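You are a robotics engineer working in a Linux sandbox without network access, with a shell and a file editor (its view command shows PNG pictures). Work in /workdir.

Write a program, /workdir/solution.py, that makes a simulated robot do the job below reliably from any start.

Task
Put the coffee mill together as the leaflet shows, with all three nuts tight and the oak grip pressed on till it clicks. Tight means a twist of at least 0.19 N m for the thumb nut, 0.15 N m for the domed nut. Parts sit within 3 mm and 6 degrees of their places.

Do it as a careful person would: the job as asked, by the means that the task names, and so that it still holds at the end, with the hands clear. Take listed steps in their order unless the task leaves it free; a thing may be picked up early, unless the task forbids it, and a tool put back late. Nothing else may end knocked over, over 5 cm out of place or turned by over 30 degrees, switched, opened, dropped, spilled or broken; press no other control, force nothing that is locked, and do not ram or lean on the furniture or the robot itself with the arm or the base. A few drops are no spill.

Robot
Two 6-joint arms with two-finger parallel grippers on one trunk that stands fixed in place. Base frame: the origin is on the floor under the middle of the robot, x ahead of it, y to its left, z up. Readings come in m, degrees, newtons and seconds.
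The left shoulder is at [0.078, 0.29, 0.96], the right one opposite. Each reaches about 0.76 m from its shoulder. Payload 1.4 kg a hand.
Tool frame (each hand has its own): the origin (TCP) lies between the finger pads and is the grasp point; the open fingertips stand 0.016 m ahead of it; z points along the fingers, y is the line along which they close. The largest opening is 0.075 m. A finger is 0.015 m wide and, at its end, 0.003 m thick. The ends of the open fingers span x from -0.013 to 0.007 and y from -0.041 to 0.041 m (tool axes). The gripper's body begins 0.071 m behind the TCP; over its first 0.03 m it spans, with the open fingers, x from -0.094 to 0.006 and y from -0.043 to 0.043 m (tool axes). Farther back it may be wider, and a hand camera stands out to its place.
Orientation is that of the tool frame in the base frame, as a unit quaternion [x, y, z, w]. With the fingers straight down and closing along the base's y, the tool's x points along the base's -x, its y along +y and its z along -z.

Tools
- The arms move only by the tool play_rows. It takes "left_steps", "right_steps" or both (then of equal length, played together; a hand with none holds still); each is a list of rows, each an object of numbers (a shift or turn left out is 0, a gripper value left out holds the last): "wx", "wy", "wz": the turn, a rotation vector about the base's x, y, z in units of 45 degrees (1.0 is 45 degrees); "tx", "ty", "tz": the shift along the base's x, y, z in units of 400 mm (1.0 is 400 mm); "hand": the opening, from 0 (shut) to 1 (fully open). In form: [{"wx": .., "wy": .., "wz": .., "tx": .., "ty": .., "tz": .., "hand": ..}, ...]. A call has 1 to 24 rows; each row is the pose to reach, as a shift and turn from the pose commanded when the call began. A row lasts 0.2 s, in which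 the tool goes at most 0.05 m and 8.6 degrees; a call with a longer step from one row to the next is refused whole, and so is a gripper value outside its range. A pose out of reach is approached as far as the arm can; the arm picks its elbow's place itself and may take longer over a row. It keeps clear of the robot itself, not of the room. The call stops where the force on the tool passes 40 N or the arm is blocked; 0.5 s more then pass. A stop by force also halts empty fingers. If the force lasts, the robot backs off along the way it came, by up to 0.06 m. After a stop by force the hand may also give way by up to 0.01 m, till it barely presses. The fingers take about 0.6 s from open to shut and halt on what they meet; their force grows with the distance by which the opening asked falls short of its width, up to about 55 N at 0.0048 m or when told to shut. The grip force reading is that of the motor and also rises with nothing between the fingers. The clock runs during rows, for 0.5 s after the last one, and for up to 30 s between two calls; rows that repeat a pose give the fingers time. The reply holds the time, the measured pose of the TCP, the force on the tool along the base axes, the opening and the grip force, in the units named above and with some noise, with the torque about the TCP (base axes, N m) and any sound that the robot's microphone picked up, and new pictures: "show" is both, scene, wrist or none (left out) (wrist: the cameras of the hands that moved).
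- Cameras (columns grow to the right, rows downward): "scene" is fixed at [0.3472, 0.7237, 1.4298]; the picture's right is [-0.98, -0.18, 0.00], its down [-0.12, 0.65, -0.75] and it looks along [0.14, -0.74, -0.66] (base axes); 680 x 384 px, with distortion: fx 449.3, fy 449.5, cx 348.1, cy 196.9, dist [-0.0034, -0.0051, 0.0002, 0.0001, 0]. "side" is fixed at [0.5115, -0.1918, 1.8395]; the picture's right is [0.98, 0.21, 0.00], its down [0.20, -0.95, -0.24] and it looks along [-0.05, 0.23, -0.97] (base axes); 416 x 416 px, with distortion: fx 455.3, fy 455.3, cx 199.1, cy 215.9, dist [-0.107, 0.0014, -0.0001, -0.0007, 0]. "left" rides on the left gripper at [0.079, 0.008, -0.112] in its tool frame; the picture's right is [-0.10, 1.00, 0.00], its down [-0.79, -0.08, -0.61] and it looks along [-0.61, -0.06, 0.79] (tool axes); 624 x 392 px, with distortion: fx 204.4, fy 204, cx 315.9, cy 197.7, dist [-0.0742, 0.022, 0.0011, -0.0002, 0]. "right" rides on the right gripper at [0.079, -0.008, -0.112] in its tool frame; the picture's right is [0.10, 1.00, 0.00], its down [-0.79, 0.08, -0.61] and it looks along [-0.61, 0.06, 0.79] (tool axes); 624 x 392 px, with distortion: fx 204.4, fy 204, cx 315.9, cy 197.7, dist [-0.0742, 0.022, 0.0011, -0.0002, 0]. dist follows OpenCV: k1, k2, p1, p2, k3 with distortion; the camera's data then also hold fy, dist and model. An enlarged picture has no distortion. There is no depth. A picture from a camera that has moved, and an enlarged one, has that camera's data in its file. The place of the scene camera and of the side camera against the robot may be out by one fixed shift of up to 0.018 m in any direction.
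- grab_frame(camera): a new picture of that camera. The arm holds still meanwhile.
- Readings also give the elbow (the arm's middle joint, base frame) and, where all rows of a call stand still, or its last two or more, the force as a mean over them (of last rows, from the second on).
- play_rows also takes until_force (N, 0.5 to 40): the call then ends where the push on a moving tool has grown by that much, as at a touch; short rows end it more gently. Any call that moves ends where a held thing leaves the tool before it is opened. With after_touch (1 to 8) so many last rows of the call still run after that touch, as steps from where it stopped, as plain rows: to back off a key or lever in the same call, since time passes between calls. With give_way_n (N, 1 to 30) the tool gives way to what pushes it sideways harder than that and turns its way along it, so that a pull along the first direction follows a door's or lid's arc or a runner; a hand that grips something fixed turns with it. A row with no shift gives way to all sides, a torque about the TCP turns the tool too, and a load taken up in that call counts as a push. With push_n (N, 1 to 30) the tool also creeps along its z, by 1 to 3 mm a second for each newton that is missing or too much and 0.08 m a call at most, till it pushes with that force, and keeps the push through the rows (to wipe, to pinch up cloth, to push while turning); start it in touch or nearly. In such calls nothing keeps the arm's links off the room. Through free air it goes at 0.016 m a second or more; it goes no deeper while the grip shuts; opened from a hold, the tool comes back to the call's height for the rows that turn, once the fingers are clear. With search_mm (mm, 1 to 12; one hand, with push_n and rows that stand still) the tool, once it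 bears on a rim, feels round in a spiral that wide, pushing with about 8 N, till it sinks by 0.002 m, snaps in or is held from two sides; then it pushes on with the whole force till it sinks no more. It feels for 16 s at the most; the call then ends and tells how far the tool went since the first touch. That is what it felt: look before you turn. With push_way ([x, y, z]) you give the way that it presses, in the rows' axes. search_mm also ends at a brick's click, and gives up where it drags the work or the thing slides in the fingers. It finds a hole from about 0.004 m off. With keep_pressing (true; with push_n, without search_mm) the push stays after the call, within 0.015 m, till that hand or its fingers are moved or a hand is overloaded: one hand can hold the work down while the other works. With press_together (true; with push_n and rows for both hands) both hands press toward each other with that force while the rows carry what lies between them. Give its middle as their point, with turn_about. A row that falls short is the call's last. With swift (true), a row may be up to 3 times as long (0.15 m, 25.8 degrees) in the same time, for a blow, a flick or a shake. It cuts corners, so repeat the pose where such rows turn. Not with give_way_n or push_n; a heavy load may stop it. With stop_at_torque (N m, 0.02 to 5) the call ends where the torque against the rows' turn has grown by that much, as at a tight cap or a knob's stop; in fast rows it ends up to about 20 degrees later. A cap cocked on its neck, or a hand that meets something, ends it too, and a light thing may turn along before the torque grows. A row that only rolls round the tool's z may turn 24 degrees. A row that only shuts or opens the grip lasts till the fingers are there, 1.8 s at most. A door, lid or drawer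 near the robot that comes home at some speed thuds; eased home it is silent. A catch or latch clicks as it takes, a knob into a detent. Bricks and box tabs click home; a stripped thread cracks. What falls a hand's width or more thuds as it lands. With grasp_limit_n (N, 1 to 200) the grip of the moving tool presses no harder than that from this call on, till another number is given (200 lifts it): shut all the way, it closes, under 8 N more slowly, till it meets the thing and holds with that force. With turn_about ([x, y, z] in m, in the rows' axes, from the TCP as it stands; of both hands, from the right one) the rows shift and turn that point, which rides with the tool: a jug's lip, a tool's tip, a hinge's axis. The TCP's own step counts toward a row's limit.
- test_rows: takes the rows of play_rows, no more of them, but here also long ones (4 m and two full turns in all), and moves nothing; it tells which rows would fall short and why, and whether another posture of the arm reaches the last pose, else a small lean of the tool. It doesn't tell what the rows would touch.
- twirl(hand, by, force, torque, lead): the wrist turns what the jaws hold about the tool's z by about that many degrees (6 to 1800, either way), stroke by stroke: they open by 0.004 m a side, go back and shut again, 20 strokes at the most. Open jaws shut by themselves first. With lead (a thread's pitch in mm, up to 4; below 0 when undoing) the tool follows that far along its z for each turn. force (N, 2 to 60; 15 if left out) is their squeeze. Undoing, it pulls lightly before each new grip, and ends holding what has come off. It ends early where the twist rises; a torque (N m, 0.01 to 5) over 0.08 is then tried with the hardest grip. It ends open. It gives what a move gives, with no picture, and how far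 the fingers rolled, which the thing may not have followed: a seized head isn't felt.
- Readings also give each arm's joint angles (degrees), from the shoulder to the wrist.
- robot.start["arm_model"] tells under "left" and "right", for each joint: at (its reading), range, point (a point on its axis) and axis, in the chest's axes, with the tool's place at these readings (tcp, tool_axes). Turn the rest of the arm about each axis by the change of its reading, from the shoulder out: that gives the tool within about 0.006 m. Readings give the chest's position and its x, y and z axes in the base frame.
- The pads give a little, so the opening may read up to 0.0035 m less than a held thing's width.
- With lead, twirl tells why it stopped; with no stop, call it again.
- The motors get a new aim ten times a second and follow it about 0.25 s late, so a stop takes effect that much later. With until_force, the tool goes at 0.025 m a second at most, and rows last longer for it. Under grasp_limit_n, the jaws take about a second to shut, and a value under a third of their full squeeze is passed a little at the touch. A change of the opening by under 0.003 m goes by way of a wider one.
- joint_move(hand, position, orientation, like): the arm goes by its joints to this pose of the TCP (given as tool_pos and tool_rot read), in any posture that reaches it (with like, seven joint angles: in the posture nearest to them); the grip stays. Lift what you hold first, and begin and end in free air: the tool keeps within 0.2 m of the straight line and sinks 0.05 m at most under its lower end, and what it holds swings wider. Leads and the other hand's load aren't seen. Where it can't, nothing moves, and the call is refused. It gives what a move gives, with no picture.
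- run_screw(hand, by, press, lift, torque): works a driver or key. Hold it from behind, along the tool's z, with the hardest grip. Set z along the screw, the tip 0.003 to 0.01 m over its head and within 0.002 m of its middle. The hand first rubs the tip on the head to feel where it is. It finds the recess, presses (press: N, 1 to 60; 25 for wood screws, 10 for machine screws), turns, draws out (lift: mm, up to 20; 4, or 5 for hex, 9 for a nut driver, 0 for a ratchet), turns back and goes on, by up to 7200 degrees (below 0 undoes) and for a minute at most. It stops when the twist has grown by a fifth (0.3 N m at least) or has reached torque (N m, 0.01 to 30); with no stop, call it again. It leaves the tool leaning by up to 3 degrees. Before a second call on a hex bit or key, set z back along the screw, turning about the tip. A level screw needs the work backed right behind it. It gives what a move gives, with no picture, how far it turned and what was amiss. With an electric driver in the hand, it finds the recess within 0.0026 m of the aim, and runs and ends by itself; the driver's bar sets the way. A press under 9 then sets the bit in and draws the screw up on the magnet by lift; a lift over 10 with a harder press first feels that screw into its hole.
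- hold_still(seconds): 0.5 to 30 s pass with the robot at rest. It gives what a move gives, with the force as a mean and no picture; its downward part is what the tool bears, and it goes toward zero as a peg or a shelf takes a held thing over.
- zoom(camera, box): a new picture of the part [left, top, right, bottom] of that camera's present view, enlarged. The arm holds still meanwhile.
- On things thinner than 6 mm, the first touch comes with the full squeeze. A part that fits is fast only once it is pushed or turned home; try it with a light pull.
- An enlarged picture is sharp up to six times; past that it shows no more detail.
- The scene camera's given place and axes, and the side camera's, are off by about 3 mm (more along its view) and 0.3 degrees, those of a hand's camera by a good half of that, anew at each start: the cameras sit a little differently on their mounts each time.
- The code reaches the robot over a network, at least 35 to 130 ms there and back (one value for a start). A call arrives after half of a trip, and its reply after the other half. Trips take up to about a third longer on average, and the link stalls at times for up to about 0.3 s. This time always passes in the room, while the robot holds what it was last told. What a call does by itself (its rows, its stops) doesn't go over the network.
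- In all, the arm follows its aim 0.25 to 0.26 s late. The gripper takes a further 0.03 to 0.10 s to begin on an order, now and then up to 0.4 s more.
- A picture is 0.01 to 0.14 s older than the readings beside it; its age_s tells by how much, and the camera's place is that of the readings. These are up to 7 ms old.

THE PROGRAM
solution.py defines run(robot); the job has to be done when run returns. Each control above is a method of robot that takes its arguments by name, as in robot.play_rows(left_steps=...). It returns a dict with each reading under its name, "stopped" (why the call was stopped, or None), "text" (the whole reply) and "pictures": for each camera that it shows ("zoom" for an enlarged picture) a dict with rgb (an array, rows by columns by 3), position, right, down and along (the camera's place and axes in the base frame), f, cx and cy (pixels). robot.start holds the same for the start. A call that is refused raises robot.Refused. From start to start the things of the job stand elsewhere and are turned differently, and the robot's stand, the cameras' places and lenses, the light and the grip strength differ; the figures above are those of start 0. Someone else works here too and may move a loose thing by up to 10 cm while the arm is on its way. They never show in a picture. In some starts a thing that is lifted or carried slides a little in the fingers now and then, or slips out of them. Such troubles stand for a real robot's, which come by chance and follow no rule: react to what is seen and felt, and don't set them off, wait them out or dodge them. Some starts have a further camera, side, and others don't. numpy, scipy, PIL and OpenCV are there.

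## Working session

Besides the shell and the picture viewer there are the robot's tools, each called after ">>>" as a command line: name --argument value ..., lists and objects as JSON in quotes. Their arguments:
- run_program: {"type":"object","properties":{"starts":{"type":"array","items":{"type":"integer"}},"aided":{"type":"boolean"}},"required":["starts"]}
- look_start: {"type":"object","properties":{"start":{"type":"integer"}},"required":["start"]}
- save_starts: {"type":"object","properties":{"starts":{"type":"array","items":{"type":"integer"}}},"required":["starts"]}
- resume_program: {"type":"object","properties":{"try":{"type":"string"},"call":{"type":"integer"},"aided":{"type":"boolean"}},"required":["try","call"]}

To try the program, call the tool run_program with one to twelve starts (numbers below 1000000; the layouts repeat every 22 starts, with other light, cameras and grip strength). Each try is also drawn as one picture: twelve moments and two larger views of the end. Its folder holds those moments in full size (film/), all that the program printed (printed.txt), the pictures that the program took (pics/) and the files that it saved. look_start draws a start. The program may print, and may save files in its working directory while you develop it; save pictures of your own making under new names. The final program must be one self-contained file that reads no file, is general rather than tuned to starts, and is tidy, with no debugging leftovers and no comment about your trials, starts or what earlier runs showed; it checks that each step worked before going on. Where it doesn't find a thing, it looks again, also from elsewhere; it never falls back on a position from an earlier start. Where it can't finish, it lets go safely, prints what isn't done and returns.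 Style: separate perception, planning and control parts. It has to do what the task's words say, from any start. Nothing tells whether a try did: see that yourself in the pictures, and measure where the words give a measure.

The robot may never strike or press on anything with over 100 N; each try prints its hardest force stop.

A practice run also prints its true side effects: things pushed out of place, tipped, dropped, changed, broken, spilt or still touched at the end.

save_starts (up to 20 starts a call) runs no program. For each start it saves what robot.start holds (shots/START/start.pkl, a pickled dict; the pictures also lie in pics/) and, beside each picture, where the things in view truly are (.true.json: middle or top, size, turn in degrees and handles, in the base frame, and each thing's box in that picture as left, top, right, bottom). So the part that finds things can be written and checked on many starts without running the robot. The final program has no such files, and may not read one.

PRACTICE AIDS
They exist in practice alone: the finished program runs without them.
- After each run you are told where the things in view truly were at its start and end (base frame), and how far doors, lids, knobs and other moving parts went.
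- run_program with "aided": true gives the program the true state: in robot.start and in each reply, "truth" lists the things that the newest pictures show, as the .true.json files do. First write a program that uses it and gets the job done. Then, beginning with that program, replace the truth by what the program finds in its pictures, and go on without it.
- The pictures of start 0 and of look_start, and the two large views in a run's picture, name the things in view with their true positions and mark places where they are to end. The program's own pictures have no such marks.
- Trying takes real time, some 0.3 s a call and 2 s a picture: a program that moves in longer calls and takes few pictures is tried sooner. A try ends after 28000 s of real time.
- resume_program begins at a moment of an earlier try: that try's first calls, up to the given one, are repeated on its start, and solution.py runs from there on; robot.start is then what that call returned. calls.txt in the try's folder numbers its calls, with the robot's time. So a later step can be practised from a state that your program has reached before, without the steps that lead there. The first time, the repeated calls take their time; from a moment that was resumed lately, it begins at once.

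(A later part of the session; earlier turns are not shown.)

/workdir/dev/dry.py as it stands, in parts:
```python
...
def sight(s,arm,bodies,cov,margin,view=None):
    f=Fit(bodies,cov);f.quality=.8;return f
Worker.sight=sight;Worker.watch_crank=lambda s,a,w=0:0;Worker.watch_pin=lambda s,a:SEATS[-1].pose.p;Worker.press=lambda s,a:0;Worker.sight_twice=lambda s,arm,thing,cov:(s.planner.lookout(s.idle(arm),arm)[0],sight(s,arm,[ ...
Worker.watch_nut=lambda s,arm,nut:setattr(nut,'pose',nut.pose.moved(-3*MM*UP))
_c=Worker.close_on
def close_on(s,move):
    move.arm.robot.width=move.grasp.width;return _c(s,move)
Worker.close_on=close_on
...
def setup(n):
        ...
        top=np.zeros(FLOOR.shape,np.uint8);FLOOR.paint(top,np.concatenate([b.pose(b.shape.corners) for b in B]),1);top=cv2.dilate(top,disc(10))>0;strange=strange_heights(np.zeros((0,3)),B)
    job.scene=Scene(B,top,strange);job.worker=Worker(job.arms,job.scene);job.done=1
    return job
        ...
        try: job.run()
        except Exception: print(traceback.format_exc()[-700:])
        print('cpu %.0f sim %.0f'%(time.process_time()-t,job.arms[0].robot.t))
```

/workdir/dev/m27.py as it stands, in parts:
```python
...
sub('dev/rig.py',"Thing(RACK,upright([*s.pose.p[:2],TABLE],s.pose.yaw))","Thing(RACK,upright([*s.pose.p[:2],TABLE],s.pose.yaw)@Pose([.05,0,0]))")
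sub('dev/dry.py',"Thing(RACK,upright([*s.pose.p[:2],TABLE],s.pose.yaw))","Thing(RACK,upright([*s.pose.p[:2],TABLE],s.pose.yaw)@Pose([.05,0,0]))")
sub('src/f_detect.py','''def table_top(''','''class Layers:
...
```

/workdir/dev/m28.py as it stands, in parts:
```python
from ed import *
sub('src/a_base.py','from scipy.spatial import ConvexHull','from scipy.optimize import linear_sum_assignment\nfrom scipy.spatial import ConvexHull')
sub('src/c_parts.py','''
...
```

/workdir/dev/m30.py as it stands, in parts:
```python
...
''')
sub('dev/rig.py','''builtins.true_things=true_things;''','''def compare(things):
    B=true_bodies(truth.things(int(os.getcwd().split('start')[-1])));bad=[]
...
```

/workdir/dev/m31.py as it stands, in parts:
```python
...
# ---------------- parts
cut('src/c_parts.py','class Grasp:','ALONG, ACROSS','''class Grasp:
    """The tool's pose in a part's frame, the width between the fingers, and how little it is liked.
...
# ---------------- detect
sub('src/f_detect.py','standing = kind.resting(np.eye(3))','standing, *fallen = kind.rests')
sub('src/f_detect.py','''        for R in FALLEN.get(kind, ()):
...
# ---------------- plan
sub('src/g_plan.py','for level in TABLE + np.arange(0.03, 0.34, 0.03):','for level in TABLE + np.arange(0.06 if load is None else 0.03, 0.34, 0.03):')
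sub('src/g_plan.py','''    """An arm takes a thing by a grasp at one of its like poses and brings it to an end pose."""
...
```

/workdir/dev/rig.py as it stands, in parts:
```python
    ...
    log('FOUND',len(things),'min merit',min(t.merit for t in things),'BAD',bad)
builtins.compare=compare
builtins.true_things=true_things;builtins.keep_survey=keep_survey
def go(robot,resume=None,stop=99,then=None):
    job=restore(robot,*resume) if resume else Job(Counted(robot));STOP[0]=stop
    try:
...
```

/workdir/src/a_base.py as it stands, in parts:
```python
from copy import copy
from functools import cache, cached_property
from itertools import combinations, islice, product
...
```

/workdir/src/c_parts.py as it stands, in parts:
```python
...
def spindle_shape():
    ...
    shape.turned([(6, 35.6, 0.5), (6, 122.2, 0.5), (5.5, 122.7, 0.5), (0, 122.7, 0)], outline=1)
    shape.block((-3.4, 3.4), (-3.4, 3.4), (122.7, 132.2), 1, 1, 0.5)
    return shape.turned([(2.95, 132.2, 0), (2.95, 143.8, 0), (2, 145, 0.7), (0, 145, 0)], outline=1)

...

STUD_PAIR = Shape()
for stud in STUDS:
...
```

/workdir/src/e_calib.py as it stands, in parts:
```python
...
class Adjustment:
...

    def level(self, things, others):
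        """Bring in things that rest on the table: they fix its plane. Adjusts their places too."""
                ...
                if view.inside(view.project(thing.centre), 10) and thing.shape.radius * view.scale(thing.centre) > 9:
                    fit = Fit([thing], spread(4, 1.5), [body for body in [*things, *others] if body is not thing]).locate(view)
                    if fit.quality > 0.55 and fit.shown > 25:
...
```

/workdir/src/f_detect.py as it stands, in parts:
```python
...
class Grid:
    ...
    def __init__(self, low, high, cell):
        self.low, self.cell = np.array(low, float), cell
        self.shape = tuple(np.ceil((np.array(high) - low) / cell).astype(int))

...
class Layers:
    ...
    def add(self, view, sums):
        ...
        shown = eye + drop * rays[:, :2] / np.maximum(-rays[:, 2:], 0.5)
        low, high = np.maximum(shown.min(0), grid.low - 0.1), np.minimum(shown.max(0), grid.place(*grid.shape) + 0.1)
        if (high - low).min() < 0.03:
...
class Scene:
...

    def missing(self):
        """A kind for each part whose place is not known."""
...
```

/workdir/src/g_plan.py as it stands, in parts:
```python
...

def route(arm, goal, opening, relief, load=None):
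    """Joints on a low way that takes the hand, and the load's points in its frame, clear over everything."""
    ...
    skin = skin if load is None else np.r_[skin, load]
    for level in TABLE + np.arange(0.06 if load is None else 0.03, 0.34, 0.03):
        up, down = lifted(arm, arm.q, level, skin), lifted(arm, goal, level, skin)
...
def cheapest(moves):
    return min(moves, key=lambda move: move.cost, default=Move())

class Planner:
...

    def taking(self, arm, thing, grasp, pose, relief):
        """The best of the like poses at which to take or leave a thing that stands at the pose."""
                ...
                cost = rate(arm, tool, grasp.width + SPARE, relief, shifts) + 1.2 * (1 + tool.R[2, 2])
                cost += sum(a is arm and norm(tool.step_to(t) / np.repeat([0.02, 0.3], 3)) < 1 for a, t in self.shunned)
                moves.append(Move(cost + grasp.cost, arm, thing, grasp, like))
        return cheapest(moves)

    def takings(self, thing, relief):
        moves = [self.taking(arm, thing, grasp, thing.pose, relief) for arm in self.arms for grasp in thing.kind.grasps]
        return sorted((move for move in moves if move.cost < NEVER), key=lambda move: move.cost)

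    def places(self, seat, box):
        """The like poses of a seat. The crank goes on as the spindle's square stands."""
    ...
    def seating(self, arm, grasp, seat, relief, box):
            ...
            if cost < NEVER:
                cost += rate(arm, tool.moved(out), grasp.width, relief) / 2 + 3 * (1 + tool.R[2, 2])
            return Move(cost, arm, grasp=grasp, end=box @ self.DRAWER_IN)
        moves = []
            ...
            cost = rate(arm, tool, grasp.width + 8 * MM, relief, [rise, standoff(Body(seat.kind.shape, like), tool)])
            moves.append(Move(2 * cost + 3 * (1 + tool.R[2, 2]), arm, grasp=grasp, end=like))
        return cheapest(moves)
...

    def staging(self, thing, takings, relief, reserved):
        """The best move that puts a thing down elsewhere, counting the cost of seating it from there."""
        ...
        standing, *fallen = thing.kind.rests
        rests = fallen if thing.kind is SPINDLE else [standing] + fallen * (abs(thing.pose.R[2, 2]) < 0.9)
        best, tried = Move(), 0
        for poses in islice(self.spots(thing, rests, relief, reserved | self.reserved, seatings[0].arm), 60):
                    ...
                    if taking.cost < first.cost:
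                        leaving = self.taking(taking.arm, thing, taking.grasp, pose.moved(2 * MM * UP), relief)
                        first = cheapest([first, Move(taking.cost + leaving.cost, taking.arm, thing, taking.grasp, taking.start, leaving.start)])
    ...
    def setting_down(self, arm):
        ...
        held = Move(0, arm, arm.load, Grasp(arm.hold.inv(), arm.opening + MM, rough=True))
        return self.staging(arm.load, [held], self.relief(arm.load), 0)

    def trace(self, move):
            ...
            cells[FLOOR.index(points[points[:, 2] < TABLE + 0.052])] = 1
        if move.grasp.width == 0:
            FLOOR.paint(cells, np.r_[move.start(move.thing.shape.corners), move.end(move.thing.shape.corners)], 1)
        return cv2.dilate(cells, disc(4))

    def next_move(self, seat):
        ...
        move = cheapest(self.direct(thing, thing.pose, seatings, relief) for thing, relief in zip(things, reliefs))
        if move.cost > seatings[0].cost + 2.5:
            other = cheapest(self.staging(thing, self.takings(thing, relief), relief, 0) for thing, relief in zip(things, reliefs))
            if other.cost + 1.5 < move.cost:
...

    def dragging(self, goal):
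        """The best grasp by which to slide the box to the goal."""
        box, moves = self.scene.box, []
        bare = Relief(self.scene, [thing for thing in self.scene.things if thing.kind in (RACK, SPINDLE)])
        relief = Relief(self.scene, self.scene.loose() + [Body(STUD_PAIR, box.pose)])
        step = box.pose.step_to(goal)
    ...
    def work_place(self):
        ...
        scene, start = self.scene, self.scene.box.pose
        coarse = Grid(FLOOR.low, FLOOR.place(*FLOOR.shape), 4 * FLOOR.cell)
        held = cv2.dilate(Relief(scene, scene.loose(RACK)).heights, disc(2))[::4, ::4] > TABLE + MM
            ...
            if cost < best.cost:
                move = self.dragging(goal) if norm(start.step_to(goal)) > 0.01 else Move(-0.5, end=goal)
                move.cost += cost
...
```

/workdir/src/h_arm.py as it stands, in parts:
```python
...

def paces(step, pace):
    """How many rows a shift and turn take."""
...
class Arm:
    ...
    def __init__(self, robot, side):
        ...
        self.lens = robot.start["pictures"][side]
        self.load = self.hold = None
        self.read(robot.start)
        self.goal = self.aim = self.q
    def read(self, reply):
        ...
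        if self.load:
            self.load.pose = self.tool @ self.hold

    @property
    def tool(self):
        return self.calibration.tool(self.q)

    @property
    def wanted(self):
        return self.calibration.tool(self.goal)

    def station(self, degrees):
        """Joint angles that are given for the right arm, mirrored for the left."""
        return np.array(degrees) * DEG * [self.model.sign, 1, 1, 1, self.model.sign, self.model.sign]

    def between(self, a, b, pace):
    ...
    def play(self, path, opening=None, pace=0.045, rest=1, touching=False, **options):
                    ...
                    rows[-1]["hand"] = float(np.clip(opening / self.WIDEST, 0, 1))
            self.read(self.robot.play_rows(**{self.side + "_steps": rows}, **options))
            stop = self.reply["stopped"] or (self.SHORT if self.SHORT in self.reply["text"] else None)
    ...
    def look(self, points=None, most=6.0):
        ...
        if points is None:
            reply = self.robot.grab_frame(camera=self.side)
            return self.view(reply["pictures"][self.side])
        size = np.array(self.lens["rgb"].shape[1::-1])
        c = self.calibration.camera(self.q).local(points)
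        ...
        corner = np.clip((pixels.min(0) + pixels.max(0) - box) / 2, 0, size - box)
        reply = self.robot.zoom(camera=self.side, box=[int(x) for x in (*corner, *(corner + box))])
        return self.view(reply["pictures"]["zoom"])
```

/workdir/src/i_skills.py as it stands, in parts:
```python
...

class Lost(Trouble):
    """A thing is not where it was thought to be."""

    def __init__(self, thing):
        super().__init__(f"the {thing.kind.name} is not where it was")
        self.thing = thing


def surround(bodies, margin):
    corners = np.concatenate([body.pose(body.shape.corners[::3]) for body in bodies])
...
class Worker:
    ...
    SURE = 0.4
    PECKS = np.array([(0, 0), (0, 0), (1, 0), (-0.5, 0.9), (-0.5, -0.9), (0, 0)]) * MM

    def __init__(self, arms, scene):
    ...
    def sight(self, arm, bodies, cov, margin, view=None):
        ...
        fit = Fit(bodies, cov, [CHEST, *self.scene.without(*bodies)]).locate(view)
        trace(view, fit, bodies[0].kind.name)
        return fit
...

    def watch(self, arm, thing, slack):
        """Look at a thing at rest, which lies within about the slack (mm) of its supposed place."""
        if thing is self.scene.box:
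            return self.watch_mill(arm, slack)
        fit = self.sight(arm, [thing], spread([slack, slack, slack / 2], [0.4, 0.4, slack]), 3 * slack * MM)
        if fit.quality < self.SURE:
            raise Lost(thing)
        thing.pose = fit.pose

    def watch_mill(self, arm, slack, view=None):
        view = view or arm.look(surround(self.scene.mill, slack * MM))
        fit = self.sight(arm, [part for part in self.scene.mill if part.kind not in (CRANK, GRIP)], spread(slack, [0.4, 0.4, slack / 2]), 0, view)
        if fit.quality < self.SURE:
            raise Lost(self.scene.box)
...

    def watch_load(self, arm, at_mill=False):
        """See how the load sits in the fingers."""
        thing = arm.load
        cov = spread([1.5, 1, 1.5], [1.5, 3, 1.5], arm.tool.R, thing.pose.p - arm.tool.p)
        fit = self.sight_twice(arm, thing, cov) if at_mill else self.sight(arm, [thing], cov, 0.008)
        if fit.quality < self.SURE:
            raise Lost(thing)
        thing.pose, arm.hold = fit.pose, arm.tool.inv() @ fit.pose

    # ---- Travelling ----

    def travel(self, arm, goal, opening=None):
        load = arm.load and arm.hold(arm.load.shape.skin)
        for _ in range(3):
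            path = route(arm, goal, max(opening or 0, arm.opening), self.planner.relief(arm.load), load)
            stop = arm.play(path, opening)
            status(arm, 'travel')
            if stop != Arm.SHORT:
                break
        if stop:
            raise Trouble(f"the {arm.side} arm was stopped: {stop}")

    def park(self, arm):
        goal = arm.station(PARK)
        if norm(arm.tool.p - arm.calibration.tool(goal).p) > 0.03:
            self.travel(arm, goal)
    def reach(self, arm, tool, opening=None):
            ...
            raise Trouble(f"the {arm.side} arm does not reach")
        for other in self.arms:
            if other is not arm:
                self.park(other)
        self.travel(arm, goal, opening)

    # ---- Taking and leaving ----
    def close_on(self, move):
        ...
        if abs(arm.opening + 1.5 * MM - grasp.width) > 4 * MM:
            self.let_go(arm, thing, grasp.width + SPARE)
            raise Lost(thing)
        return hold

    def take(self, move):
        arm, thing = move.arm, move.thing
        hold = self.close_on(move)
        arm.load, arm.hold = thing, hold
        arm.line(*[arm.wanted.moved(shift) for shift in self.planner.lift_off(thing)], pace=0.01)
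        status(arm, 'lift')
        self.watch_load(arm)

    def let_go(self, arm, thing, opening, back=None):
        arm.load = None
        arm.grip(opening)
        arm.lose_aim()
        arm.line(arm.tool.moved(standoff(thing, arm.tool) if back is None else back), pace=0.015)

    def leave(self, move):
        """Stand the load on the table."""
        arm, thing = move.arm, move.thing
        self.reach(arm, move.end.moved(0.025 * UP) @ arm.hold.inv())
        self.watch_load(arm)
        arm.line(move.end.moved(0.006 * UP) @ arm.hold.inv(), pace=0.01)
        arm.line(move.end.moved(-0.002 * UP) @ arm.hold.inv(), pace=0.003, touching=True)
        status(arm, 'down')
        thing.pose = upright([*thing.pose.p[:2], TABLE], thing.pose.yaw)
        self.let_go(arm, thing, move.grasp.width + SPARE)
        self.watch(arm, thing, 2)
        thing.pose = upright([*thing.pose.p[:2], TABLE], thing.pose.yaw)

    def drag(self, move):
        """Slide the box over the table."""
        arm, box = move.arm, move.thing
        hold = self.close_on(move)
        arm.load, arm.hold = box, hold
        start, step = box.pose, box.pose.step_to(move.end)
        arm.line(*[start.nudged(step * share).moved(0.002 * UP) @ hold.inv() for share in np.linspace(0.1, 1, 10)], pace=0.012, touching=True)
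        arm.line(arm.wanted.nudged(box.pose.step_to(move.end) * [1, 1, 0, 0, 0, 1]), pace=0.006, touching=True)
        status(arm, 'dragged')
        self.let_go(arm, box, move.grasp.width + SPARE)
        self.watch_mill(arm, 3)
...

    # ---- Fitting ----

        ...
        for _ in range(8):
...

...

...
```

```bash
cd /workdir/dev; cat > m32.py <<'E'
from ed import *
# ---------------- plan
sub('src/g_plan.py','''def route(arm, goal, opening, relief, load=None):''','''def route(arm, goal, opening, relief, load, least):''')
sub('src/g_plan.py','np.arange(0.06 if load is None else 0.03, 0.34, 0.03)','np.arange(least, 0.34, 0.03)')
sub('src/g_plan.py','''                cost += sum(a is arm and norm(tool.step_to(t) / np.repeat([0.02, 0.3], 3)) < 1 for a, t in self.shunned)
                moves.append(Move(cost + grasp.cost, arm''','''                moves.append(Move(cost + grasp.cost + self.dislike(arm, tool), arm''')
sub('src/g_plan.py','''moves.append(Move(2 * cost + 3 * (1 + tool.R[2, 2]), arm''','''moves.append(Move(2 * cost + 3 * (1 + tool.R[2, 2]) + self.dislike(arm, tool), arm''')
sub('src/g_plan.py','''    def taking(self, arm''','''    def dislike(self, arm, tool):
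        """How often an arm has failed near this pose."""
        return sum(other is arm and norm(tool.p - pose.p) < 0.02 and np.abs(tool.R - pose.R).max() < 0.2 for other, pose in self.shunned)

    def taking(self, arm''')
sub('src/g_plan.py','''    def takings(self, thing, relief):
''','''    def takings(self, thing, relief):
        if any(0.007 < other.pose.p[2] - thing.pose.p[2] < 0.03 and norm((other.centre - thing.centre)[:2]) < thing.shape.radius
               for other in self.scene.loose() if other.shape.radius < 0.025 > thing.shape.radius - 0.01):
            return []
''')
sub('src/g_plan.py','def staging(self, thing, takings, relief, reserved):','def staging(self, thing, takings, relief, reserved=0, drop=2 * MM):')
sub('src/g_plan.py','pose.moved(2 * MM * UP), relief)','pose.moved(drop * UP), relief)')
sub('src/g_plan.py','self.takings(thing, relief), relief, 0) for','self.takings(thing, relief), relief) for')
sub('src/g_plan.py','''        return self.staging(arm.load, [held], self.relief(arm.load), 0)
''','''        moves = (self.staging(arm.load, [held], self.relief(arm.load), drop=drop) for drop in (0.002, 0.008, 0.02))
        return next((move for move in moves if move.arm), Move())
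''')
sub('src/g_plan.py','''        if move.grasp.width == 0:
            FLOOR.paint(cells, np.r_[move.start(move.thing.shape.corners), move.end(move.thing.shape.corners)], 1)
''','''            FLOOR.paint(cells, np.r_[move.start(move.thing.shape.corners), pose(move.thing.shape.corners)], 1)
''')
sub('src/g_plan.py','''        rests = fallen if thing.kind is SPINDLE else [standing] + fallen * (abs(thing.pose.R[2, 2]) < 0.9)
''','''        rests = fallen if thing.kind is SPINDLE else [standing] + fallen * bool(abs(thing.pose.R[2, 2]) < 0.9)
''')
sub('src/g_plan.py','''        if move.cost > seatings[0].cost + 2.5:
''','''        if move.cost > seatings[0].cost + (NEVER if move.arm and seat.kind is SPINDLE else 2.5):
''')
sub('src/f_detect.py','''    def missing(self):''','''    def forget(self, thing):
        self.things = self.without(thing)
        self.seated = {seat: part for seat, part in self.seated.items() if part is not thing}

    def missing(self):''')
# ---------------- arm
sub('src/h_arm.py','''def paces(''','''class Lost(Trouble):
    """A thing is not where it was thought to be."""

    def __init__(self, thing):
        super().__init__(f"the {thing.kind.name} is not where it was")
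        self.thing = thing


def paces(''')
sub('src/h_arm.py','''        self.load = self.hold = None
''','''        self.load, self.hold, self.width = None, None, 0.0
''')
sub('src/h_arm.py','''            self.load.pose = self.tool @ self.hold
''','''            self.load.pose = self.tool @ self.hold
            if self.opening < 0.5 * self.width:
                status(self, 'SLIPPED')
                thing, self.load = self.load, None
                self.lose_aim()
                raise Lost(thing)

    def call(self, name, **arguments):
        try:
            return getattr(self.robot, name)(**arguments)
        except self.robot.Refused as refusal:
            self.lose_aim()
            raise Trouble(f"the robot refused: {refusal}") from refusal
''')
sub('src/h_arm.py','self.read(self.robot.play_rows(**{self.side + "_steps": rows}, **options))','self.read(self.call("play_rows", **{self.side + "_steps": rows}, **options))')
sub('src/h_arm.py','''            if stop:
                self.lose_aim()
''','''            if stop:
                status(self, 'STOP')
                if self.load:
                    self.read(self.call("hold_still", seconds=1.0))
                self.lose_aim()
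''')
sub('src/h_arm.py','''            reply = self.robot.grab_frame(camera=self.side)
            return self.view(reply["pictures"][self.side])
''','''            return self.view(self.call("grab_frame", camera=self.side)["pictures"][self.side])
''')
cut('src/h_arm.py','        reply = self.robot.zoom(',None,'''        return self.zoom([int(x) for x in (*corner, *(corner + box))])

    def zoom(self, box):
        return self.view(self.call("zoom", camera=self.side, box=box)["pictures"]["zoom"])
''')
# ---------------- skills
cut('src/i_skills.py','class Lost(','def surround','')
cut('src/i_skills.py','    def watch(self','    def watch_mill','''    def watch(self, arm, thing, slack):
        """Look at a thing at rest, which lies within about the slack (mm) of its supposed place."""
        if thing is self.scene.box:
            return self.watch_mill(arm, slack)
        view = arm.look(surround([thing], 3 * slack * MM))
        fit = self.sight(arm, [thing], spread([slack, slack, slack / 2], [0.4, 0.4, slack]), 0, view)
        colour = off_colour(fit.pose(thing.shape.skin), COLOURS[thing.kind], [view], [*fit.bodies, *fit.others])
        log('  colour', colour)
        if fit.quality < self.SURE or colour > 6:
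            raise Lost(thing)
        thing.pose = fit.pose

''')
cut('src/i_skills.py','    def watch_load(','    # ---- Travelling','''    def watch_load(self, arm, at_mill=False):
        """See how the load sits in the fingers; it may have slid. Returns whether it was seen."""
        thing, fits = arm.load, []
        for shift, turn in (([1.5, 1, 1.5], [1.5, 3, 1.5]), ([5, 1, 5], [3, 12, 3])):
            cov = spread(shift, turn, arm.tool.R, thing.pose.p - arm.tool.p)
            fits.append(self.sight_twice(arm, thing, cov) if at_mill else self.sight(arm, [thing], cov, 0.005 + 2 * shift[0] * MM))
            if fits[0].quality > 0.55:
                break
        fit = fits[-1] if fits[-1].quality > fits[0].quality + 0.05 else fits[0]
        if fit.quality > self.SURE:
            thing.pose, arm.hold = fit.pose, arm.tool.inv() @ fit.pose
        return fit.quality > self.SURE

    def check_load(self, arm, at_mill=False):
        if not self.watch_load(arm, at_mill):
            raise Trouble(f"the {arm.load.kind.name} is not seen in the fingers")

''')
sub('src/i_skills.py','''    def travel(self, arm, goal, opening=None):
        load = arm.load and arm.hold(arm.load.shape.skin)
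''','''    def travel(self, arm, goal, opening=None, least=None):
        load = arm.load and arm.hold(arm.load.shape.skin)
        least = least or (0.03 if arm.load else 0.06)
''')
sub('src/i_skills.py','self.planner.relief(arm.load), load)','self.planner.relief(arm.load), load, least)')
sub('src/i_skills.py','''        for other in self.arms:
            if other is not arm:
                self.park(other)
        self.travel(arm, goal, opening)
''','''        self.park(self.idle(arm))
        self.travel(arm, goal, opening)
''')
sub('src/i_skills.py','''            self.let_go(arm, thing, grasp.width + SPARE)
            raise Lost(thing)
        return hold
''','''            self.planner.shunned.append((arm, arm.tool))
            self.let_go(arm, thing, grasp.width + SPARE)
            raise Lost(thing)
        arm.load, arm.hold, arm.width = thing, hold, arm.opening
''')
sub('src/i_skills.py','''        hold = self.close_on(move)
        arm.load, arm.hold = thing, hold
''','''        self.close_on(move)
''')
sub('src/i_skills.py','''        status(arm, 'lift')
        self.watch_load(arm)
''','''        status(arm, 'lift')
        self.check_load(arm)
''')
cut('src/i_skills.py','    def leave(','    def drag(','''    def leave(self, move):
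        """Put the load down on the table."""
        arm, thing = move.arm, move.thing
        self.reach(arm, move.end.moved(0.023 * UP) @ arm.hold.inv())
        self.watch_load(arm)
        arm.line(move.end.moved(0.004 * UP) @ arm.hold.inv(), pace=0.01)
        arm.line(move.end.moved(-0.004 * UP) @ arm.hold.inv(), pace=0.003, touching=True)
        status(arm, 'down')
        self.let_go(arm, thing, move.grasp.width + SPARE)
        thing.pose = thing.kind.settled(thing.pose)
        self.watch(arm, thing, 2)
        thing.pose = thing.kind.settled(thing.pose)

    def rake(self, move):
        """Press the shut fingertips on a thing and draw it over the table."""
        arm, thing, shift = move.arm, move.thing, move.end.p - move.start.p

        def at(up):
            return (thing.pose @ move.grasp.tool).moved(up * UP)

        self.reach(arm, at(0.025), 0)
        self.watch(arm, thing, 4)
        arm.line(at(0.01), pace=0.01)
        self.watch(arm, thing, 1.5)
        arm.settle(at(0.005), 1.5 * MM, 0.005)
        arm.line(at(-0.008), pace=0.003, touching=True)
        status(arm, 'pressed')
        arm.line(at(-0.008).moved(shift), pace=0.005, touching=True)
        status(arm, 'raked')
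        thing.pose = thing.pose.moved((arm.tool.p - at(0).p) * [1, 1, 0])
        arm.line(arm.tool.moved(0.025 * UP), pace=0.01)
        self.watch(arm, thing, 5)
        thing.pose = thing.kind.settled(thing.pose)

    def shift(self, move):
        """Bring a thing to another place on the table."""
        log('SHIFT', move.thing.kind.name, move.cost, move.arm.side, 'rake' * (move.grasp.width == 0), move.start.p, move.end.p,
            'lean', np.arccos(-(move.start @ move.grasp.tool).R[2, 2]) / DEG, 'tilt', move.end.tilt / DEG)
        if move.grasp.width == 0:
            self.rake(move)
        else:
            self.take(move)
            self.leave(move)

    def free_hand(self, arm):
        move = self.planner.setting_down(arm)
        if not move.arm:
            raise Trouble(f"there is no room to put the {arm.load.kind.name} down")
        self.leave(move)

''')
sub('src/i_skills.py','''        hold = self.close_on(move)
        arm.load, arm.hold = box, hold
        start, step = box.pose, box.pose.step_to(move.end)
        arm.line(*[start.nudged(step * share).moved(0.002 * UP) @ hold.inv() for share in np.linspace(0.1, 1, 10)], pace=0.012, touching=True)
        arm.line(arm.wanted.nudged(box.pose.step_to(move.end) * [1, 1, 0, 0, 0, 1]), pace=0.006, touching=True)
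        status(arm, 'dragged')
        self.let_go(arm, box, move.grasp.width + SPARE)
        self.watch_mill(arm, 3)
''','''        self.close_on(move)
        start, step = box.pose, box.pose.step_to(move.end)
        try:
            arm.line(*[start.nudged(step * share).moved(0.002 * UP) @ arm.hold.inv() for share in np.linspace(0.1, 1, 10)],
                     pace=0.012, touching=True)
            arm.line(arm.wanted.nudged(box.pose.step_to(move.end) * [1, 1, 0, 0, 0, 1]), pace=0.006, touching=True)
            status(arm, 'dragged')
        finally:
            self.let_go(arm, box, move.grasp.width + SPARE)
        self.watch_mill(arm, 3)
''')
sub('src/i_skills.py','''    PECKS = np.array([(0, 0), (0, 0), (1, 0), (-0.5, 0.9), (-0.5, -0.9), (0, 0)]) * MM
''','''    PECKS = np.array([(0, 0), (0, 0), (1, 0), (-0.5, 0.9), (-0.5, -0.9), (0, 0), (0, 0)]) * MM
    SQUARE_TURNS = np.array([0, 0, 14, -14, 28, -28, 44]) * DEG
''')
cut('src/i_skills.py','    def thread(','    def press(','''    def thread(self, arm, place, gate, seat):
        """Pass the load's foot through an opening; where it meets the rim, look again and try beside, or turned."""
        thing, box, aligned = arm.load, self.scene.box, place.R
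        for attempt, (offset, turn) in enumerate(zip(self.PECKS, self.SQUARE_TURNS)):
            if gate == SQUARE * MM:
                offset, place.R = 0, rot_z(turn) @ aligned
            above = Pose([*place.p[:2] + offset, gate + 0.003], place.R)
            arm.line(box.pose @ above @ arm.hold.inv(), pace=0.006)
            self.watch_mill(arm, 1)
            if thing.kind is GRIP:
                place.p[:2] = self.watch_pin(arm)[:2]
                above.p[:2] = place.p[:2] + offset
            if attempt:
                self.check_load(arm, at_mill=True)
            self.align(arm, above, seat.play)
            self.sink(arm, self.height(thing) - max(gate - 0.008, seat.rest - 0.003), 0.002)
            short = self.height(thing) - gate
            status(arm, f'gate {short / MM:.1f} at {(box.pose.local(thing.pose.p) - place.p)[:2] / MM}')
            if short < -min(4 * MM, 0.55 * (gate - seat.rest)):
                return
            arm.line(arm.tool.moved(0.004 * UP), pace=0.004)
        self.planner.shunned.append((arm, box.pose @ place @ arm.hold.inv()))
        arm.line(arm.tool.moved((seat.over + 0.014 - self.height(thing)) * UP), pace=0.006)
        raise Trouble(f"the {thing.kind.name} does not go in")

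    def insert(self, move, seat):
        """Thread the load through its gates and leave it where it comes to rest."""
        arm, thing, box = move.arm, move.thing, self.scene.box
        place = box.pose.inv() @ move.end
        over = Pose([*place.p[:2], seat.over + 0.014], place.R)
        self.reach(arm, box.pose @ over @ arm.hold.inv())
        self.watch_mill(arm, 3)
        self.check_load(arm, at_mill=True)
        slid = move.grasp.tool.step_to(arm.hold.inv())
        if norm(slid[:3]) > 4 * MM or norm(slid[3:]) > 8 * DEG:
            log('SLID', slid / np.repeat([MM, DEG], 3))
            if rate(arm, (box.pose @ place @ arm.hold.inv()).moved(0.002 * UP), arm.opening, self.planner.relief(thing)) == NEVER:
                raise Trouble(f"the {thing.kind.name} has slid in the fingers")
        arm.line(box.pose @ over.moved(-0.006 * UP) @ arm.hold.inv(), pace=0.004)
        if seat.over > seat.gates[0]:
            self.align(arm, over.moved(-0.006 * UP), 1.5 * MM)
        for gate in seat.gates:
            self.thread(arm, place, gate, seat)
        self.sink(arm, box.pose.local((arm.wanted @ arm.hold).p)[2] - seat.rest + 0.003, 0.005)
        status(arm, f'home {(self.height(thing) - seat.rest) / MM:.1f}')
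        if thing.kind is GRIP:
            self.press(arm)
        self.let_go(arm, thing, move.grasp.width + 8 * MM)
        self.confirm(arm, thing, seat, place)

    def confirm(self, arm, thing, seat, place):
        """Check that a part has come to rest in its seat."""
        rest = place.p[2] if thing.kind is GRIP else seat.rest
        thing.pose = self.scene.box.pose @ Pose([*place.p[:2], rest], place.R)
        miss = self.inspect(arm, thing, place)
        if norm(miss[:2]) > 3 * MM or not -4 * MM < miss[2] < rest - place.p[2] + 4 * MM:
            raise Trouble(f"the {thing.kind.name} is not in its place")
        self.scene.seated[seat] = thing

    def watch_square(self, arm):
        """See how the spindle's square stands."""
        spindle, box = self.scene.first(SPINDLE), self.scene.box
        top = Body(SPINDLE_TOP, spindle.pose)
        self.watch_mill(arm, 1)
        views = [view for view in (arm.look(surround([top], 0.008)), self.side_view(arm, top)) if view]
        turns = np.arange(0, 90, 7.5) * DEG
        fits = [[Fit([Body(SPINDLE_TOP, spindle.pose @ upright((0, 0, 0), turn))], spread(0.7, [0.5, 0.5, 0.5]),
                     self.scene.without(spindle)).locate(view) for view in views] for turn in turns]
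        merits = np.array([np.mean([fit.quality for fit in pair]) for pair in fits])
        log('SQUARE', np.array([[fit.quality for fit in pair] for pair in fits]).T, (box.pose.inv() @ spindle.pose).yaw / DEG)
        for view, fit in zip(views, fits[merits.argmax()]): trace(view, fit, 'square')
        if merits.max() > merits[0] + 0.04:
            spindle.pose = spindle.pose @ upright((0, 0, 0), turns[merits.argmax()])

''')
sub('src/i_skills.py','''        self.watch_load(arm)
        self.watch_mill(arm, 3)
        for _ in range(3):''','''        self.check_load(arm)
        self.watch_mill(arm, 3)
        for _ in range(3):''')
sub('src/i_skills.py','''            self.watch_load(arm)
        else:
            raise Trouble("the drawer does not enter the box")''','''            self.check_load(arm)
        else:
            self.planner.shunned.append((arm, box.pose @ Planner.DRAWER_IN @ arm.hold.inv()))
            arm.line(box.pose @ out.moved([0, -0.004, 0.01]) @ arm.hold.inv(), pace=0.007)
            raise Trouble("the drawer does not enter the box")''')
sub('src/i_skills.py','''        self.inspect(arm, drawer, Planner.DRAWER_IN)
''','''        self.inspect(arm, drawer, Planner.DRAWER_IN)
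        self.scene.seated[SEATS[0]] = drawer
''')
sub('src/i_skills.py','''        return self.inspect(arm, drawer, SEATS[0].pose)
''','''        if norm(self.inspect(arm, drawer, SEATS[0].pose)[:2]) > 2 * MM:
            raise Trouble("the drawer is not home")
''')
sub('src/i_skills.py','''        arm = move.arm

        def at(out''','''        arm = move.arm
        if not arm:
            raise Trouble("no arm can push the drawer home")

        def at(out''')
sub('src/g_plan.py','''                cost += rate(arm, tool.moved(out), grasp.width, relief) / 2 + 3 * (1 + tool.R[2, 2])
''','''                cost += rate(arm, tool.moved(out), grasp.width, relief) / 2 + 3 * (1 + tool.R[2, 2]) + self.dislike(arm, tool)
''')
sub('src/c_parts.py','''    shape.block((-3.4, 3.4), (-3.4, 3.4), (122.7, 132.2), 1, 1, 0.5)
    return shape''','''    return with_square(shape)


def with_square(shape):
    shape.block((-3.4, 3.4), (-3.4, 3.4), (122.7, 132.2), 1, 1, 0.5)
    return shape''')
sub('src/c_parts.py','STUD_PAIR = Shape()','SPINDLE_TOP = with_square(Shape())\nSTUD_PAIR = Shape()')
sub('src/i_skills.py',"trace(view, fit, bodies[0].kind.name)","trace(view, fit, bodies[0].kind.name)")
sub('src/g_plan.py','''    return min(moves, key=lambda move: move.cost, default=Move())''','''    return min((move for move in moves if move.cost < NEVER), key=lambda move: move.cost, default=Move())''')
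open('/workdir/src/j_job.py','w').write('''from i_skills import *


# ======================================================================================
# Control: looking over the table
# ======================================================================================

class Surveyor:
    """Takes the hand cameras over the table to calibrate them and to find the parts."""

    STATIONS = np.array([(-10, 4, 88, 80, 0, 0), (-15, 30, 62, 82, -8, 60), (5, 38, 52, 82, 10, 95), (15, 28, 56, 76, 0, 0),
                         (28, 34, 60, 84, 0, -90), (45, 22, 72, 54, 5, 10), (50, 32, 62, 84, -5, 0), (62, 28, 62, 82, 12, -65),
                         (52, 4, 88, 82, -10, -30), (25, 0, 97, 70, 15, 40)])
    ELSEWHERE = np.array([-8, 4, -9, -5, 0, 15])
    HALVES = ([32, 50, 312, 226], [312, 50, 592, 226])

    def __init__(self, arms):
        self.arms, self.shots = arms, []

    def pictures(self, arm):
        return [arm.look()] + [arm.zoom(half) for half in self.HALVES]

    def survey(self):
        """A first scene. Each further call adds pictures from elsewhere."""
        stations = self.STATIONS + self.ELSEWHERE * bool(self.shots)
        for arm in self.arms:
            arm.play([arm.station(PARK)], Arm.WIDEST)
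        for arm in self.arms:
            for station in stations:
                arm.play([arm.station(station)])
                self.shots.append((arm.calibration, arm.q, self.pictures(arm)))
            arm.play([arm.station(PARK)])
        keep_survey(self.shots)
        adjustment = Adjustment(self.shots)
        views = [view for _, _, group in self.shots for view in group]
        things = Finder(views, BENCH, 5).find_all([BOX, DRAWER, HOPPER, BRIDGE, CRANK, WHEEL, COLLAR, NUT, NUT])
        for thing in things:
            thing.pose = thing.kind.settled(thing.pose)
        adjustment.level(things)
        things = Finder(views, BENCH, 1.5).find_all([kind for kind in KINDS for _ in range(kind.count)])
        compare(things)
        if not any(thing.kind is BOX for thing in things):
            raise Trouble("the box is not to be seen")
        self.shots = []
        return Scene(things, table_top(adjustment.views, things), strange_heights(adjustment.places[adjustment.sure], things))

    def outlooks(self, worker, place):
        """Arms and joints at which the hand is clear above the mill, those with the best view of the place first."""
        points = np.array([[*place[:2], TABLE + 0.01] + 0.02 * k * heading(2.4 * k) for k in range(6)])
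        options = []
        for arm, station in product(self.arms, [*self.STATIONS, *self.STATIONS + self.ELSEWHERE]):
            q = lifted(arm, arm.station(station), TABLE + 0.26, hand_skin(75))[-1]
            view = View(arm.lens["rgb"], arm.lens["f"], (arm.lens["cx"], arm.lens["cy"]), arm.calibration.camera(q),
                        gripper(arm.calibration.tool(q), Arm.WIDEST))
            sharp = view.inside(view.project(points), 50).mean()
            options.append(((1 + sharp) * view.sees(points, worker.scene.things).mean() / norm(view.pose.p - points[0]), arm, q))
        return [(arm, q) for _, arm, q in sorted(options, key=lambda option: -option[0])]

    def search(self, worker, kinds, known, place, rounds=4):
        """Look for parts round a place, then from ever more outlooks over ever more of the table."""
        outlooks, views, found = self.outlooks(worker, place), [], []
        for first, last, reach in ((0, 4, 0.15), (4, 9, 0.3), (9, 20, 1), (20, 40, 1))[:rounds]:
            for arm, q in sorted(outlooks[first:last], key=lambda outlook: (outlook[0].side, outlook[1][0])):
                worker.park(worker.idle(arm))
                worker.travel(arm, q, Arm.WIDEST, least=0.24)
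                views += self.pictures(arm)
            grid = Grid(np.maximum(place[:2] - reach, BENCH.low), np.minimum(place[:2] + reach, BENCH.high), BENCH.cell)
            found = Finder(views, grid, 2).find_all(kinds, known)
            log('SEARCH', [kind.name for kind in kinds], place, last, [(t.kind.name, t.centre, round(t.merit, 2), round(t.pose.tilt / DEG)) for t in found])
            keep_views(views, kinds, known, grid)
            if len(found) == len(kinds) and all(thing.merit > 0.5 for thing in found):
                break
        return found


# ======================================================================================
# The job
# ======================================================================================

class Job:
    """The steps of the leaflet. Each can be begun anew after a trouble, from what is then known."""

    ATTEMPTS = 10

    def __init__(self, robot):
        self.arms = [Arm(robot, side) for side in SIDES]
        self.surveyor = Surveyor(self.arms)
        self.scene = self.worker = self.planner = None
        self.done = 0

    def survey(self):
        self.scene = self.surveyor.survey()
        self.worker = Worker(self.arms, self.scene)
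        self.planner = self.worker.planner

    def search(self, kinds, place, rounds=4):
        self.scene.adopt(self.surveyor.search(self.worker, kinds, self.scene.things, place, rounds))

    def shift(self, thing, reserved=0, depth=2):
        """Bring a part to a handier place, or else something that hinders that. Returns whether anything was moved."""
        planner = self.planner
        move = planner.shifting(thing, planner.relief(thing), reserved)
        if move.arm:
            self.worker.shift(move)
            return True
        fixed = [other for other in planner.fixed() if other is not thing]
        bare = Relief(self.scene, fixed)
        move = cheapest(planner.takings(thing, bare))
        move = move if move.arm else planner.raking(thing, bare)
        if not move.arm or not depth:
            return False
        cells = planner.trace(move)
        return any(self.shift(other, cells | reserved, depth - 1) for other in planner.in_the_way(cells) if other not in (thing, *fixed))

    def clear(self, cells):
        for _ in range(20):
            things = [thing for thing in self.planner.in_the_way(cells) if thing not in self.planner.fixed()]
            if not things:
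                return
            if not any(self.shift(thing, cells) for thing in things):
                break
        raise Trouble("the box's way cannot be cleared")

    def gather(self):
        """Fetch, as far as that can be done now, the parts that will be out of reach when their turn comes."""
        for thing in self.scene.loose():
            for _ in range(6 * (thing not in self.planner.fixed())):
                if cheapest(self.planner.takings(thing, self.planner.later(thing, False))).cost < 3.5 or not self.shift(thing):
                    break

    def make_room(self):
        """Slide the box to where both arms can work on it."""
        planner, box = self.planner, self.scene.box
        plan = planner.work_place()
        if plan.cost == NEVER:
            raise Trouble("there is no place where the arms can work on the box")
        log('work place', plan.cost, plan.arm and plan.arm.side, plan.end.p, plan.end.yaw / DEG, 'from', box.pose.p, box.pose.yaw / DEG)
        planner.site, planner.reserved = plan.end, planner.swept(plan.end)
        self.clear(planner.reserved | (planner.trace(plan) if plan.arm else 0))
        self.gather()
        behind = box.pose.p + [0.08, 0, 0]
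        if plan.arm:
            self.worker.drag(planner.dragging(plan.end, self.scene.loose()))
        planner.site, planner.reserved = None, planner.swept(box.pose)
        doubtful = self.scene.missing() + [thing.kind for thing in self.scene.loose() if thing.shape.radius < 0.04 and thing.merit < 0.7]
        if doubtful:
            self.search(doubtful, behind, 1)

    def fit(self, seat):
        """Bring a part into its seat."""
        scene, worker = self.scene, self.worker
        for _ in range(12):
            if seat in scene.seated:
                return
            if not scene.loose(seat.kind):
                self.search([seat.kind], scene.box.pose.p)
            if not scene.loose(seat.kind):
                raise Trouble(f"the {seat.kind.name} is nowhere to be seen")
            move, seats = self.planner.next_move(seat)
            if not move.arm:
                if not any(self.shift(thing) for thing in scene.loose(seat.kind)):
                    break
            elif not seats:
                worker.shift(move)
            else:
                log('MOVE', seat.kind.name, move.cost, move.arm.side, move.start.p, 'lean', np.arccos(-(move.end @ move.grasp.tool).R[2, 2]) / DEG)
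                worker.take(move)
                worker.slide_drawer(move) if seat.kind is DRAWER else worker.insert(move, seat)
        raise Trouble(f"the {seat.kind.name} is out of reach")

    def assemble(self, seat):
        scene, worker = self.scene, self.worker
        if seat.kind in (DRAWER, SPACER) and seat not in scene.seated:
            self.gather()
        if seat.kind is DRAWER and seat not in scene.seated:
            self.clear(self.planner.reserved == 1)
        if seat.kind is GRIP:
            worker.set_crank()
        self.fit(seat)
        arm = min(self.arms, key=lambda arm: norm(arm.tool.p - scene.seated[seat].centre))
        if seat.kind is DRAWER:
            worker.push_drawer(scene.seated[seat])
            self.planner.reserved[:] = 0
        elif seat.kind is COLLAR:
            worker.watch_square(arm)
        elif seat.kind is GRIP:
            worker.watch_crank(arm)
            worker.set_crank()
        elif seat.twist:
            checkpoint(self)
            worker.screw(scene.seated[seat], seat)

    def withdraw(self):
        for arm in sorted(self.arms, key=lambda arm: -arm.tool.p[2]):
            if arm.load:
                self.worker.free_hand(arm)
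            self.worker.park(arm)

    def recover(self, trouble):
        """Empty the hands, and find again what was lost."""
        scene, worker = self.scene, self.worker
        lost = trouble.thing if isinstance(trouble, Lost) else None
        if lost and lost is not scene.box:
            scene.forget(lost)
        for arm in self.arms:
            if arm.load:
                worker.free_hand(arm)
        if lost is scene.box:
            for box in self.surveyor.search(worker, [BOX], scene.loose(), lost.pose.p, 2):
                scene.move_mill(BOX.settled(box.pose))
        elif lost:
            self.search([lost.kind], lost.centre)

    def persist(self, step):
        trouble = None
        for _ in range(self.ATTEMPTS):
            try:
                if trouble and self.scene:
                    self.recover(trouble)
                return step()
            except Trouble as error:
                trouble = error
                log('TROUBLE', error)
                checkpoint(self)
        raise trouble

    def run(self):
        steps = [("find the parts", self.survey), ("make room for the work", self.make_room)]
        steps += [(f"fit the {seat.kind.name}", partial(self.assemble, seat)) for seat in SEATS]
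        steps += [("take the hands clear", self.withdraw)]
        for name, step in steps[self.done:]:
            self.persist(step)
            self.done += 1
            checkpoint(self)
''')
sub('src/a_base.py','from functools import cache, cached_property','from functools import cache, cached_property, partial')
sub('src/e_calib.py','def level(self, things, others):','def level(self, things):')
sub('src/e_calib.py','[body for body in [*things, *others] if body is not thing]','[body for body in things if body is not thing]')
sub('src/f_detect.py','''        self.low, self.cell = np.array(low, float), cell
''','''        self.low, self.high, self.cell = np.array(low, float), np.array(high, float), cell
''')
sub('src/f_detect.py','grid.place(*grid.shape) + 0.1','grid.high + 0.1')
sub('src/g_plan.py','Grid(FLOOR.low, FLOOR.place(*FLOOR.shape), ','Grid(FLOOR.low, FLOOR.high, ')
sub('src/g_plan.py','''    def dragging(self, goal):
        """The best grasp by which to slide the box to the goal."""''','''    def dragging(self, goal, others):
        """The best grasp by which to slide the box to the goal from among other things."""''')
sub('src/g_plan.py','self.scene.loose() + [Body(STUD_PAIR, box.pose)])','others + [Body(STUD_PAIR, box.pose)])')
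sub('src/g_plan.py','''move = self.dragging(goal) if norm''','''move = self.dragging(goal, self.fixed()[1:]) if norm''')
sub('src/i_skills.py','''        arm, box = move.arm, move.thing
        self.close_on''','''        arm, box = move.arm, move.thing
        if not arm:
            raise Trouble("no hand can take hold of the box")
        self.close_on''')
sub('dev/rig.py','builtins.compare=compare','''builtins.compare=compare
def keep_views(views,kinds,known,grid):
    with open(f'search_{dbg.S.robot.n}.pkl','wb') as f: P(f).dump(([(cv2.imencode('.jpg',v.rgb,[1,97])[1],v.f,v.centre,v.pose,v.riders) for v in views],kinds,known,grid))
builtins.keep_views=keep_views''')
sub('dev/dry.py','''job.worker=Worker(job.arms,job.scene);''','''job.worker=Worker(job.arms,job.scene);job.planner=job.worker.planner;''')
sub('dev/dry.py','''Worker.watch_nut=''','''Job.ATTEMPTS=1;Worker.watch_square=lambda s,a:0;i_skills.off_colour=lambda *a:0
Worker.watch_nut=''')
sub('dev/dry.py','f=Fit(bodies,cov);f.quality=.8','f=Fit(bodies,cov);f.quality=.8')
sub('dev/dry.py','''        except Exception: print(traceback.format_exc()[-700:])''','''        except Trouble as e: print('FAIL',e);P(open(f'/tmp/dry{n}.pkl','wb')).dump(job.scene)
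        except Exception: print(traceback.format_exc()[-700:])''')
sub('dev/dry.py','''    move.arm.robot.width=move.grasp.width;return _c(s,move)''','''    move.arm.robot.width=move.grasp.width;return _c(s,move)''')
E
python m32.py; cat > dd.sh <<'E'
#!/bin/bash
# dry runs on two cores
cd /workdir/dev; a=();b=();i=0;for n in "$@"; do if ((i++%2)); then b+=($n); else a+=($n); fi; done
python dry.py ${a[@]} > /tmp/a.txt 2>&1 & python dry.py ${b[@]} > /tmp/b.txt 2>&1; wait; cat /tmp/a.txt /tmp/b.txt | grep -v "^HOVER\|^MOVE\|^BRACE\|^TROUBLE" | sed 's/ 0.74\]/]/g' | cut -c1-170
E
chmod +x dd.sh; timeout 570 ./dd.sh 2 3 4 5 9 10 12 18
```

```text
== layout 2
work place 5.01 left [0.32 0.06] 86.00 from [0.49 0.05] 11.00
SHIFT crank 0.91 left  [ 0.29 -0.02 ] [0.41 0.43] lean 0.00 tilt 0.00
SHIFT spring 1.69 left  [0.32 0.12] [0.37 0.37] lean 0.00 tilt 0.00
SHIFT bridge 3.36 right rake [ 0.7  -0.17 ] [ 0.62 -0.18 ] lean 34.00 tilt 0.00
SHIFT bridge 3.89 right rake [ 0.62 -0.18 ] [ 0.58 -0.25 ] lean 30.00 tilt 0.00
SHIFT spacer 2.87 left  [0.7  0.01] [0.43 0.16] lean 60.00 tilt 0.00
cpu 50 sim 618
== layout 4
work place 3.47 left [0.4  0.15] -89.00 from [0.45 0.14] -89.00
SHIFT drawer 1.28 left  [0.31 0.29] [0.38 0.3 ] lean 0.00 tilt 0.00
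SHIFT ring burr 1.91 left  [0.59 0.24] [0.37 0.48] lean 20.00 tilt 0.00
SHIFT spacer 2.51 left  [0.64 0.1 ] [0.3  0.04] lean 50.00 tilt 0.00
SHIFT thumb nut 6.72 left rake [0.76 0.06] [0.73 0.13] lean 62.00 tilt 0.00
cpu 28 sim 580
== layout 9
work place 5.46 left [0.4  0.12] -131.00 from [0.51 0.06] -86.00
SHIFT drawer 0.99 left  [0.32 0.24] [0.36 0.49] lean 0.00 tilt 0.00
SHIFT crank 0.66 right  [0.32 0.09] [ 0.3  -0.09 ] lean 10.00 tilt 0.00
SHIFT oak grip 0.18 left  [0.39 0.04] [0.42 0.31] lean 0.00 tilt 0.00
SHIFT spacer 1.83 right  [ 0.5  -0.09  0.75] [ 0.35 -0.03 ] lean 0.00 tilt 0.00
SHIFT ring burr 2.34 left  [0.64 0.08] [0.38 0.47] lean 40.00 tilt 0.00
cpu 43 sim 623
== layout 12
work place 4.47 left [0.4  0.24] 122.00 from [0.46 0.16] 137.00
SHIFT ring burr 1.81 left  [0.57 0.26] [0.35 0.44] lean 10.00 tilt 0.00
SHIFT spacer 7.16 left rake [0.75 0.05] [0.76 0.13] lean 54.00 tilt 0.00
SHIFT spacer 4.10 left  [0.76 0.13] [0.42 0.1 ] lean 60.00 tilt 0.00
FAIL the arm finds no free way
cpu 41 sim 221
== layout 3
work place 4.15 left [0.42 0.21] -65.00 from [0.39 0.2 ] -50.00
SHIFT domed nut 0.09 left  [0.26 0.07] [0.32 0.05] lean 0.00 tilt 0.00
SHIFT bridge 6.18 left rake [0.78 0.16] [0.76 0.17] lean 50.00 tilt 0.00
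SHIFT bridge 6.35 left rake [0.76 0.17] [0.74 0.19] lean 54.00 tilt 0.00
SHIFT bridge 6.58 left rake [0.74 0.19] [0.73 0.21] lean 46.00 tilt 0.00
SHIFT bridge 6.32 left rake [0.73 0.21] [0.71 0.23] lean 38.00 tilt 0.00
SHIFT bridge 6.23 left rake [0.71 0.23] [0.69 0.25] lean 46.00 tilt 0.00
cpu 34 sim 574
== layout 5
work place 5.27 left [0.34 0.21] 106.00 from [0.48 0.27] 136.00
SHIFT drawer 1.30 left  [0.2  0.29] [0.09 0.57] lean 20.00 tilt 0.00
SHIFT grind wheel 0.05 left  [0.32 0.22] [0.3  0.04] lean 0.00 tilt 0.00
SHIFT oak grip 0.19 left  [0.41 0.18] [0.37 0.07] lean 0.00 tilt 0.00
SHIFT bridge 3.64 right rake [ 0.71 -0.04 ] [ 0.64 -0.07 ] lean 46.00 tilt 0.00
SHIFT grind wheel 0.05 left  [0.3  0.04] [0.43 0.05] lean 0.00 tilt 0.00
SHIFT ring burr 3.91 right  [0.2  0.14] [0.3  0.07] lean 50.00 tilt 0.00
cpu 38 sim 627
== layout 10
FAIL there is no place where the arms can work on the box
cpu 2 sim 0
== layout 18
work place 5.46 left [0.4  0.15] -130.00 from [0.56 0.07] -100.00
SHIFT drawer 0.96 left  [0.42 0.29] [0.38 0.46] lean 0.00 tilt 0.00
SHIFT oak grip 0.18 left  [0.44 0.06] [0.43 0.29] lean 0.00 tilt 0.00
SHIFT thumb nut 0.08 left  [0.33 0.17] [0.32 0.05] lean 0.00 tilt 0.00
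SHIFT thumb nut 4.44 left rake [0.72 0.01] [ 0.64 -0.   ] lean 62.00 tilt 0.00
SHIFT ring burr 2.29 left  [0.68 0.23] [0.42 0.37] lean 40.00 tilt 0.00
cpu 18 sim 597
```

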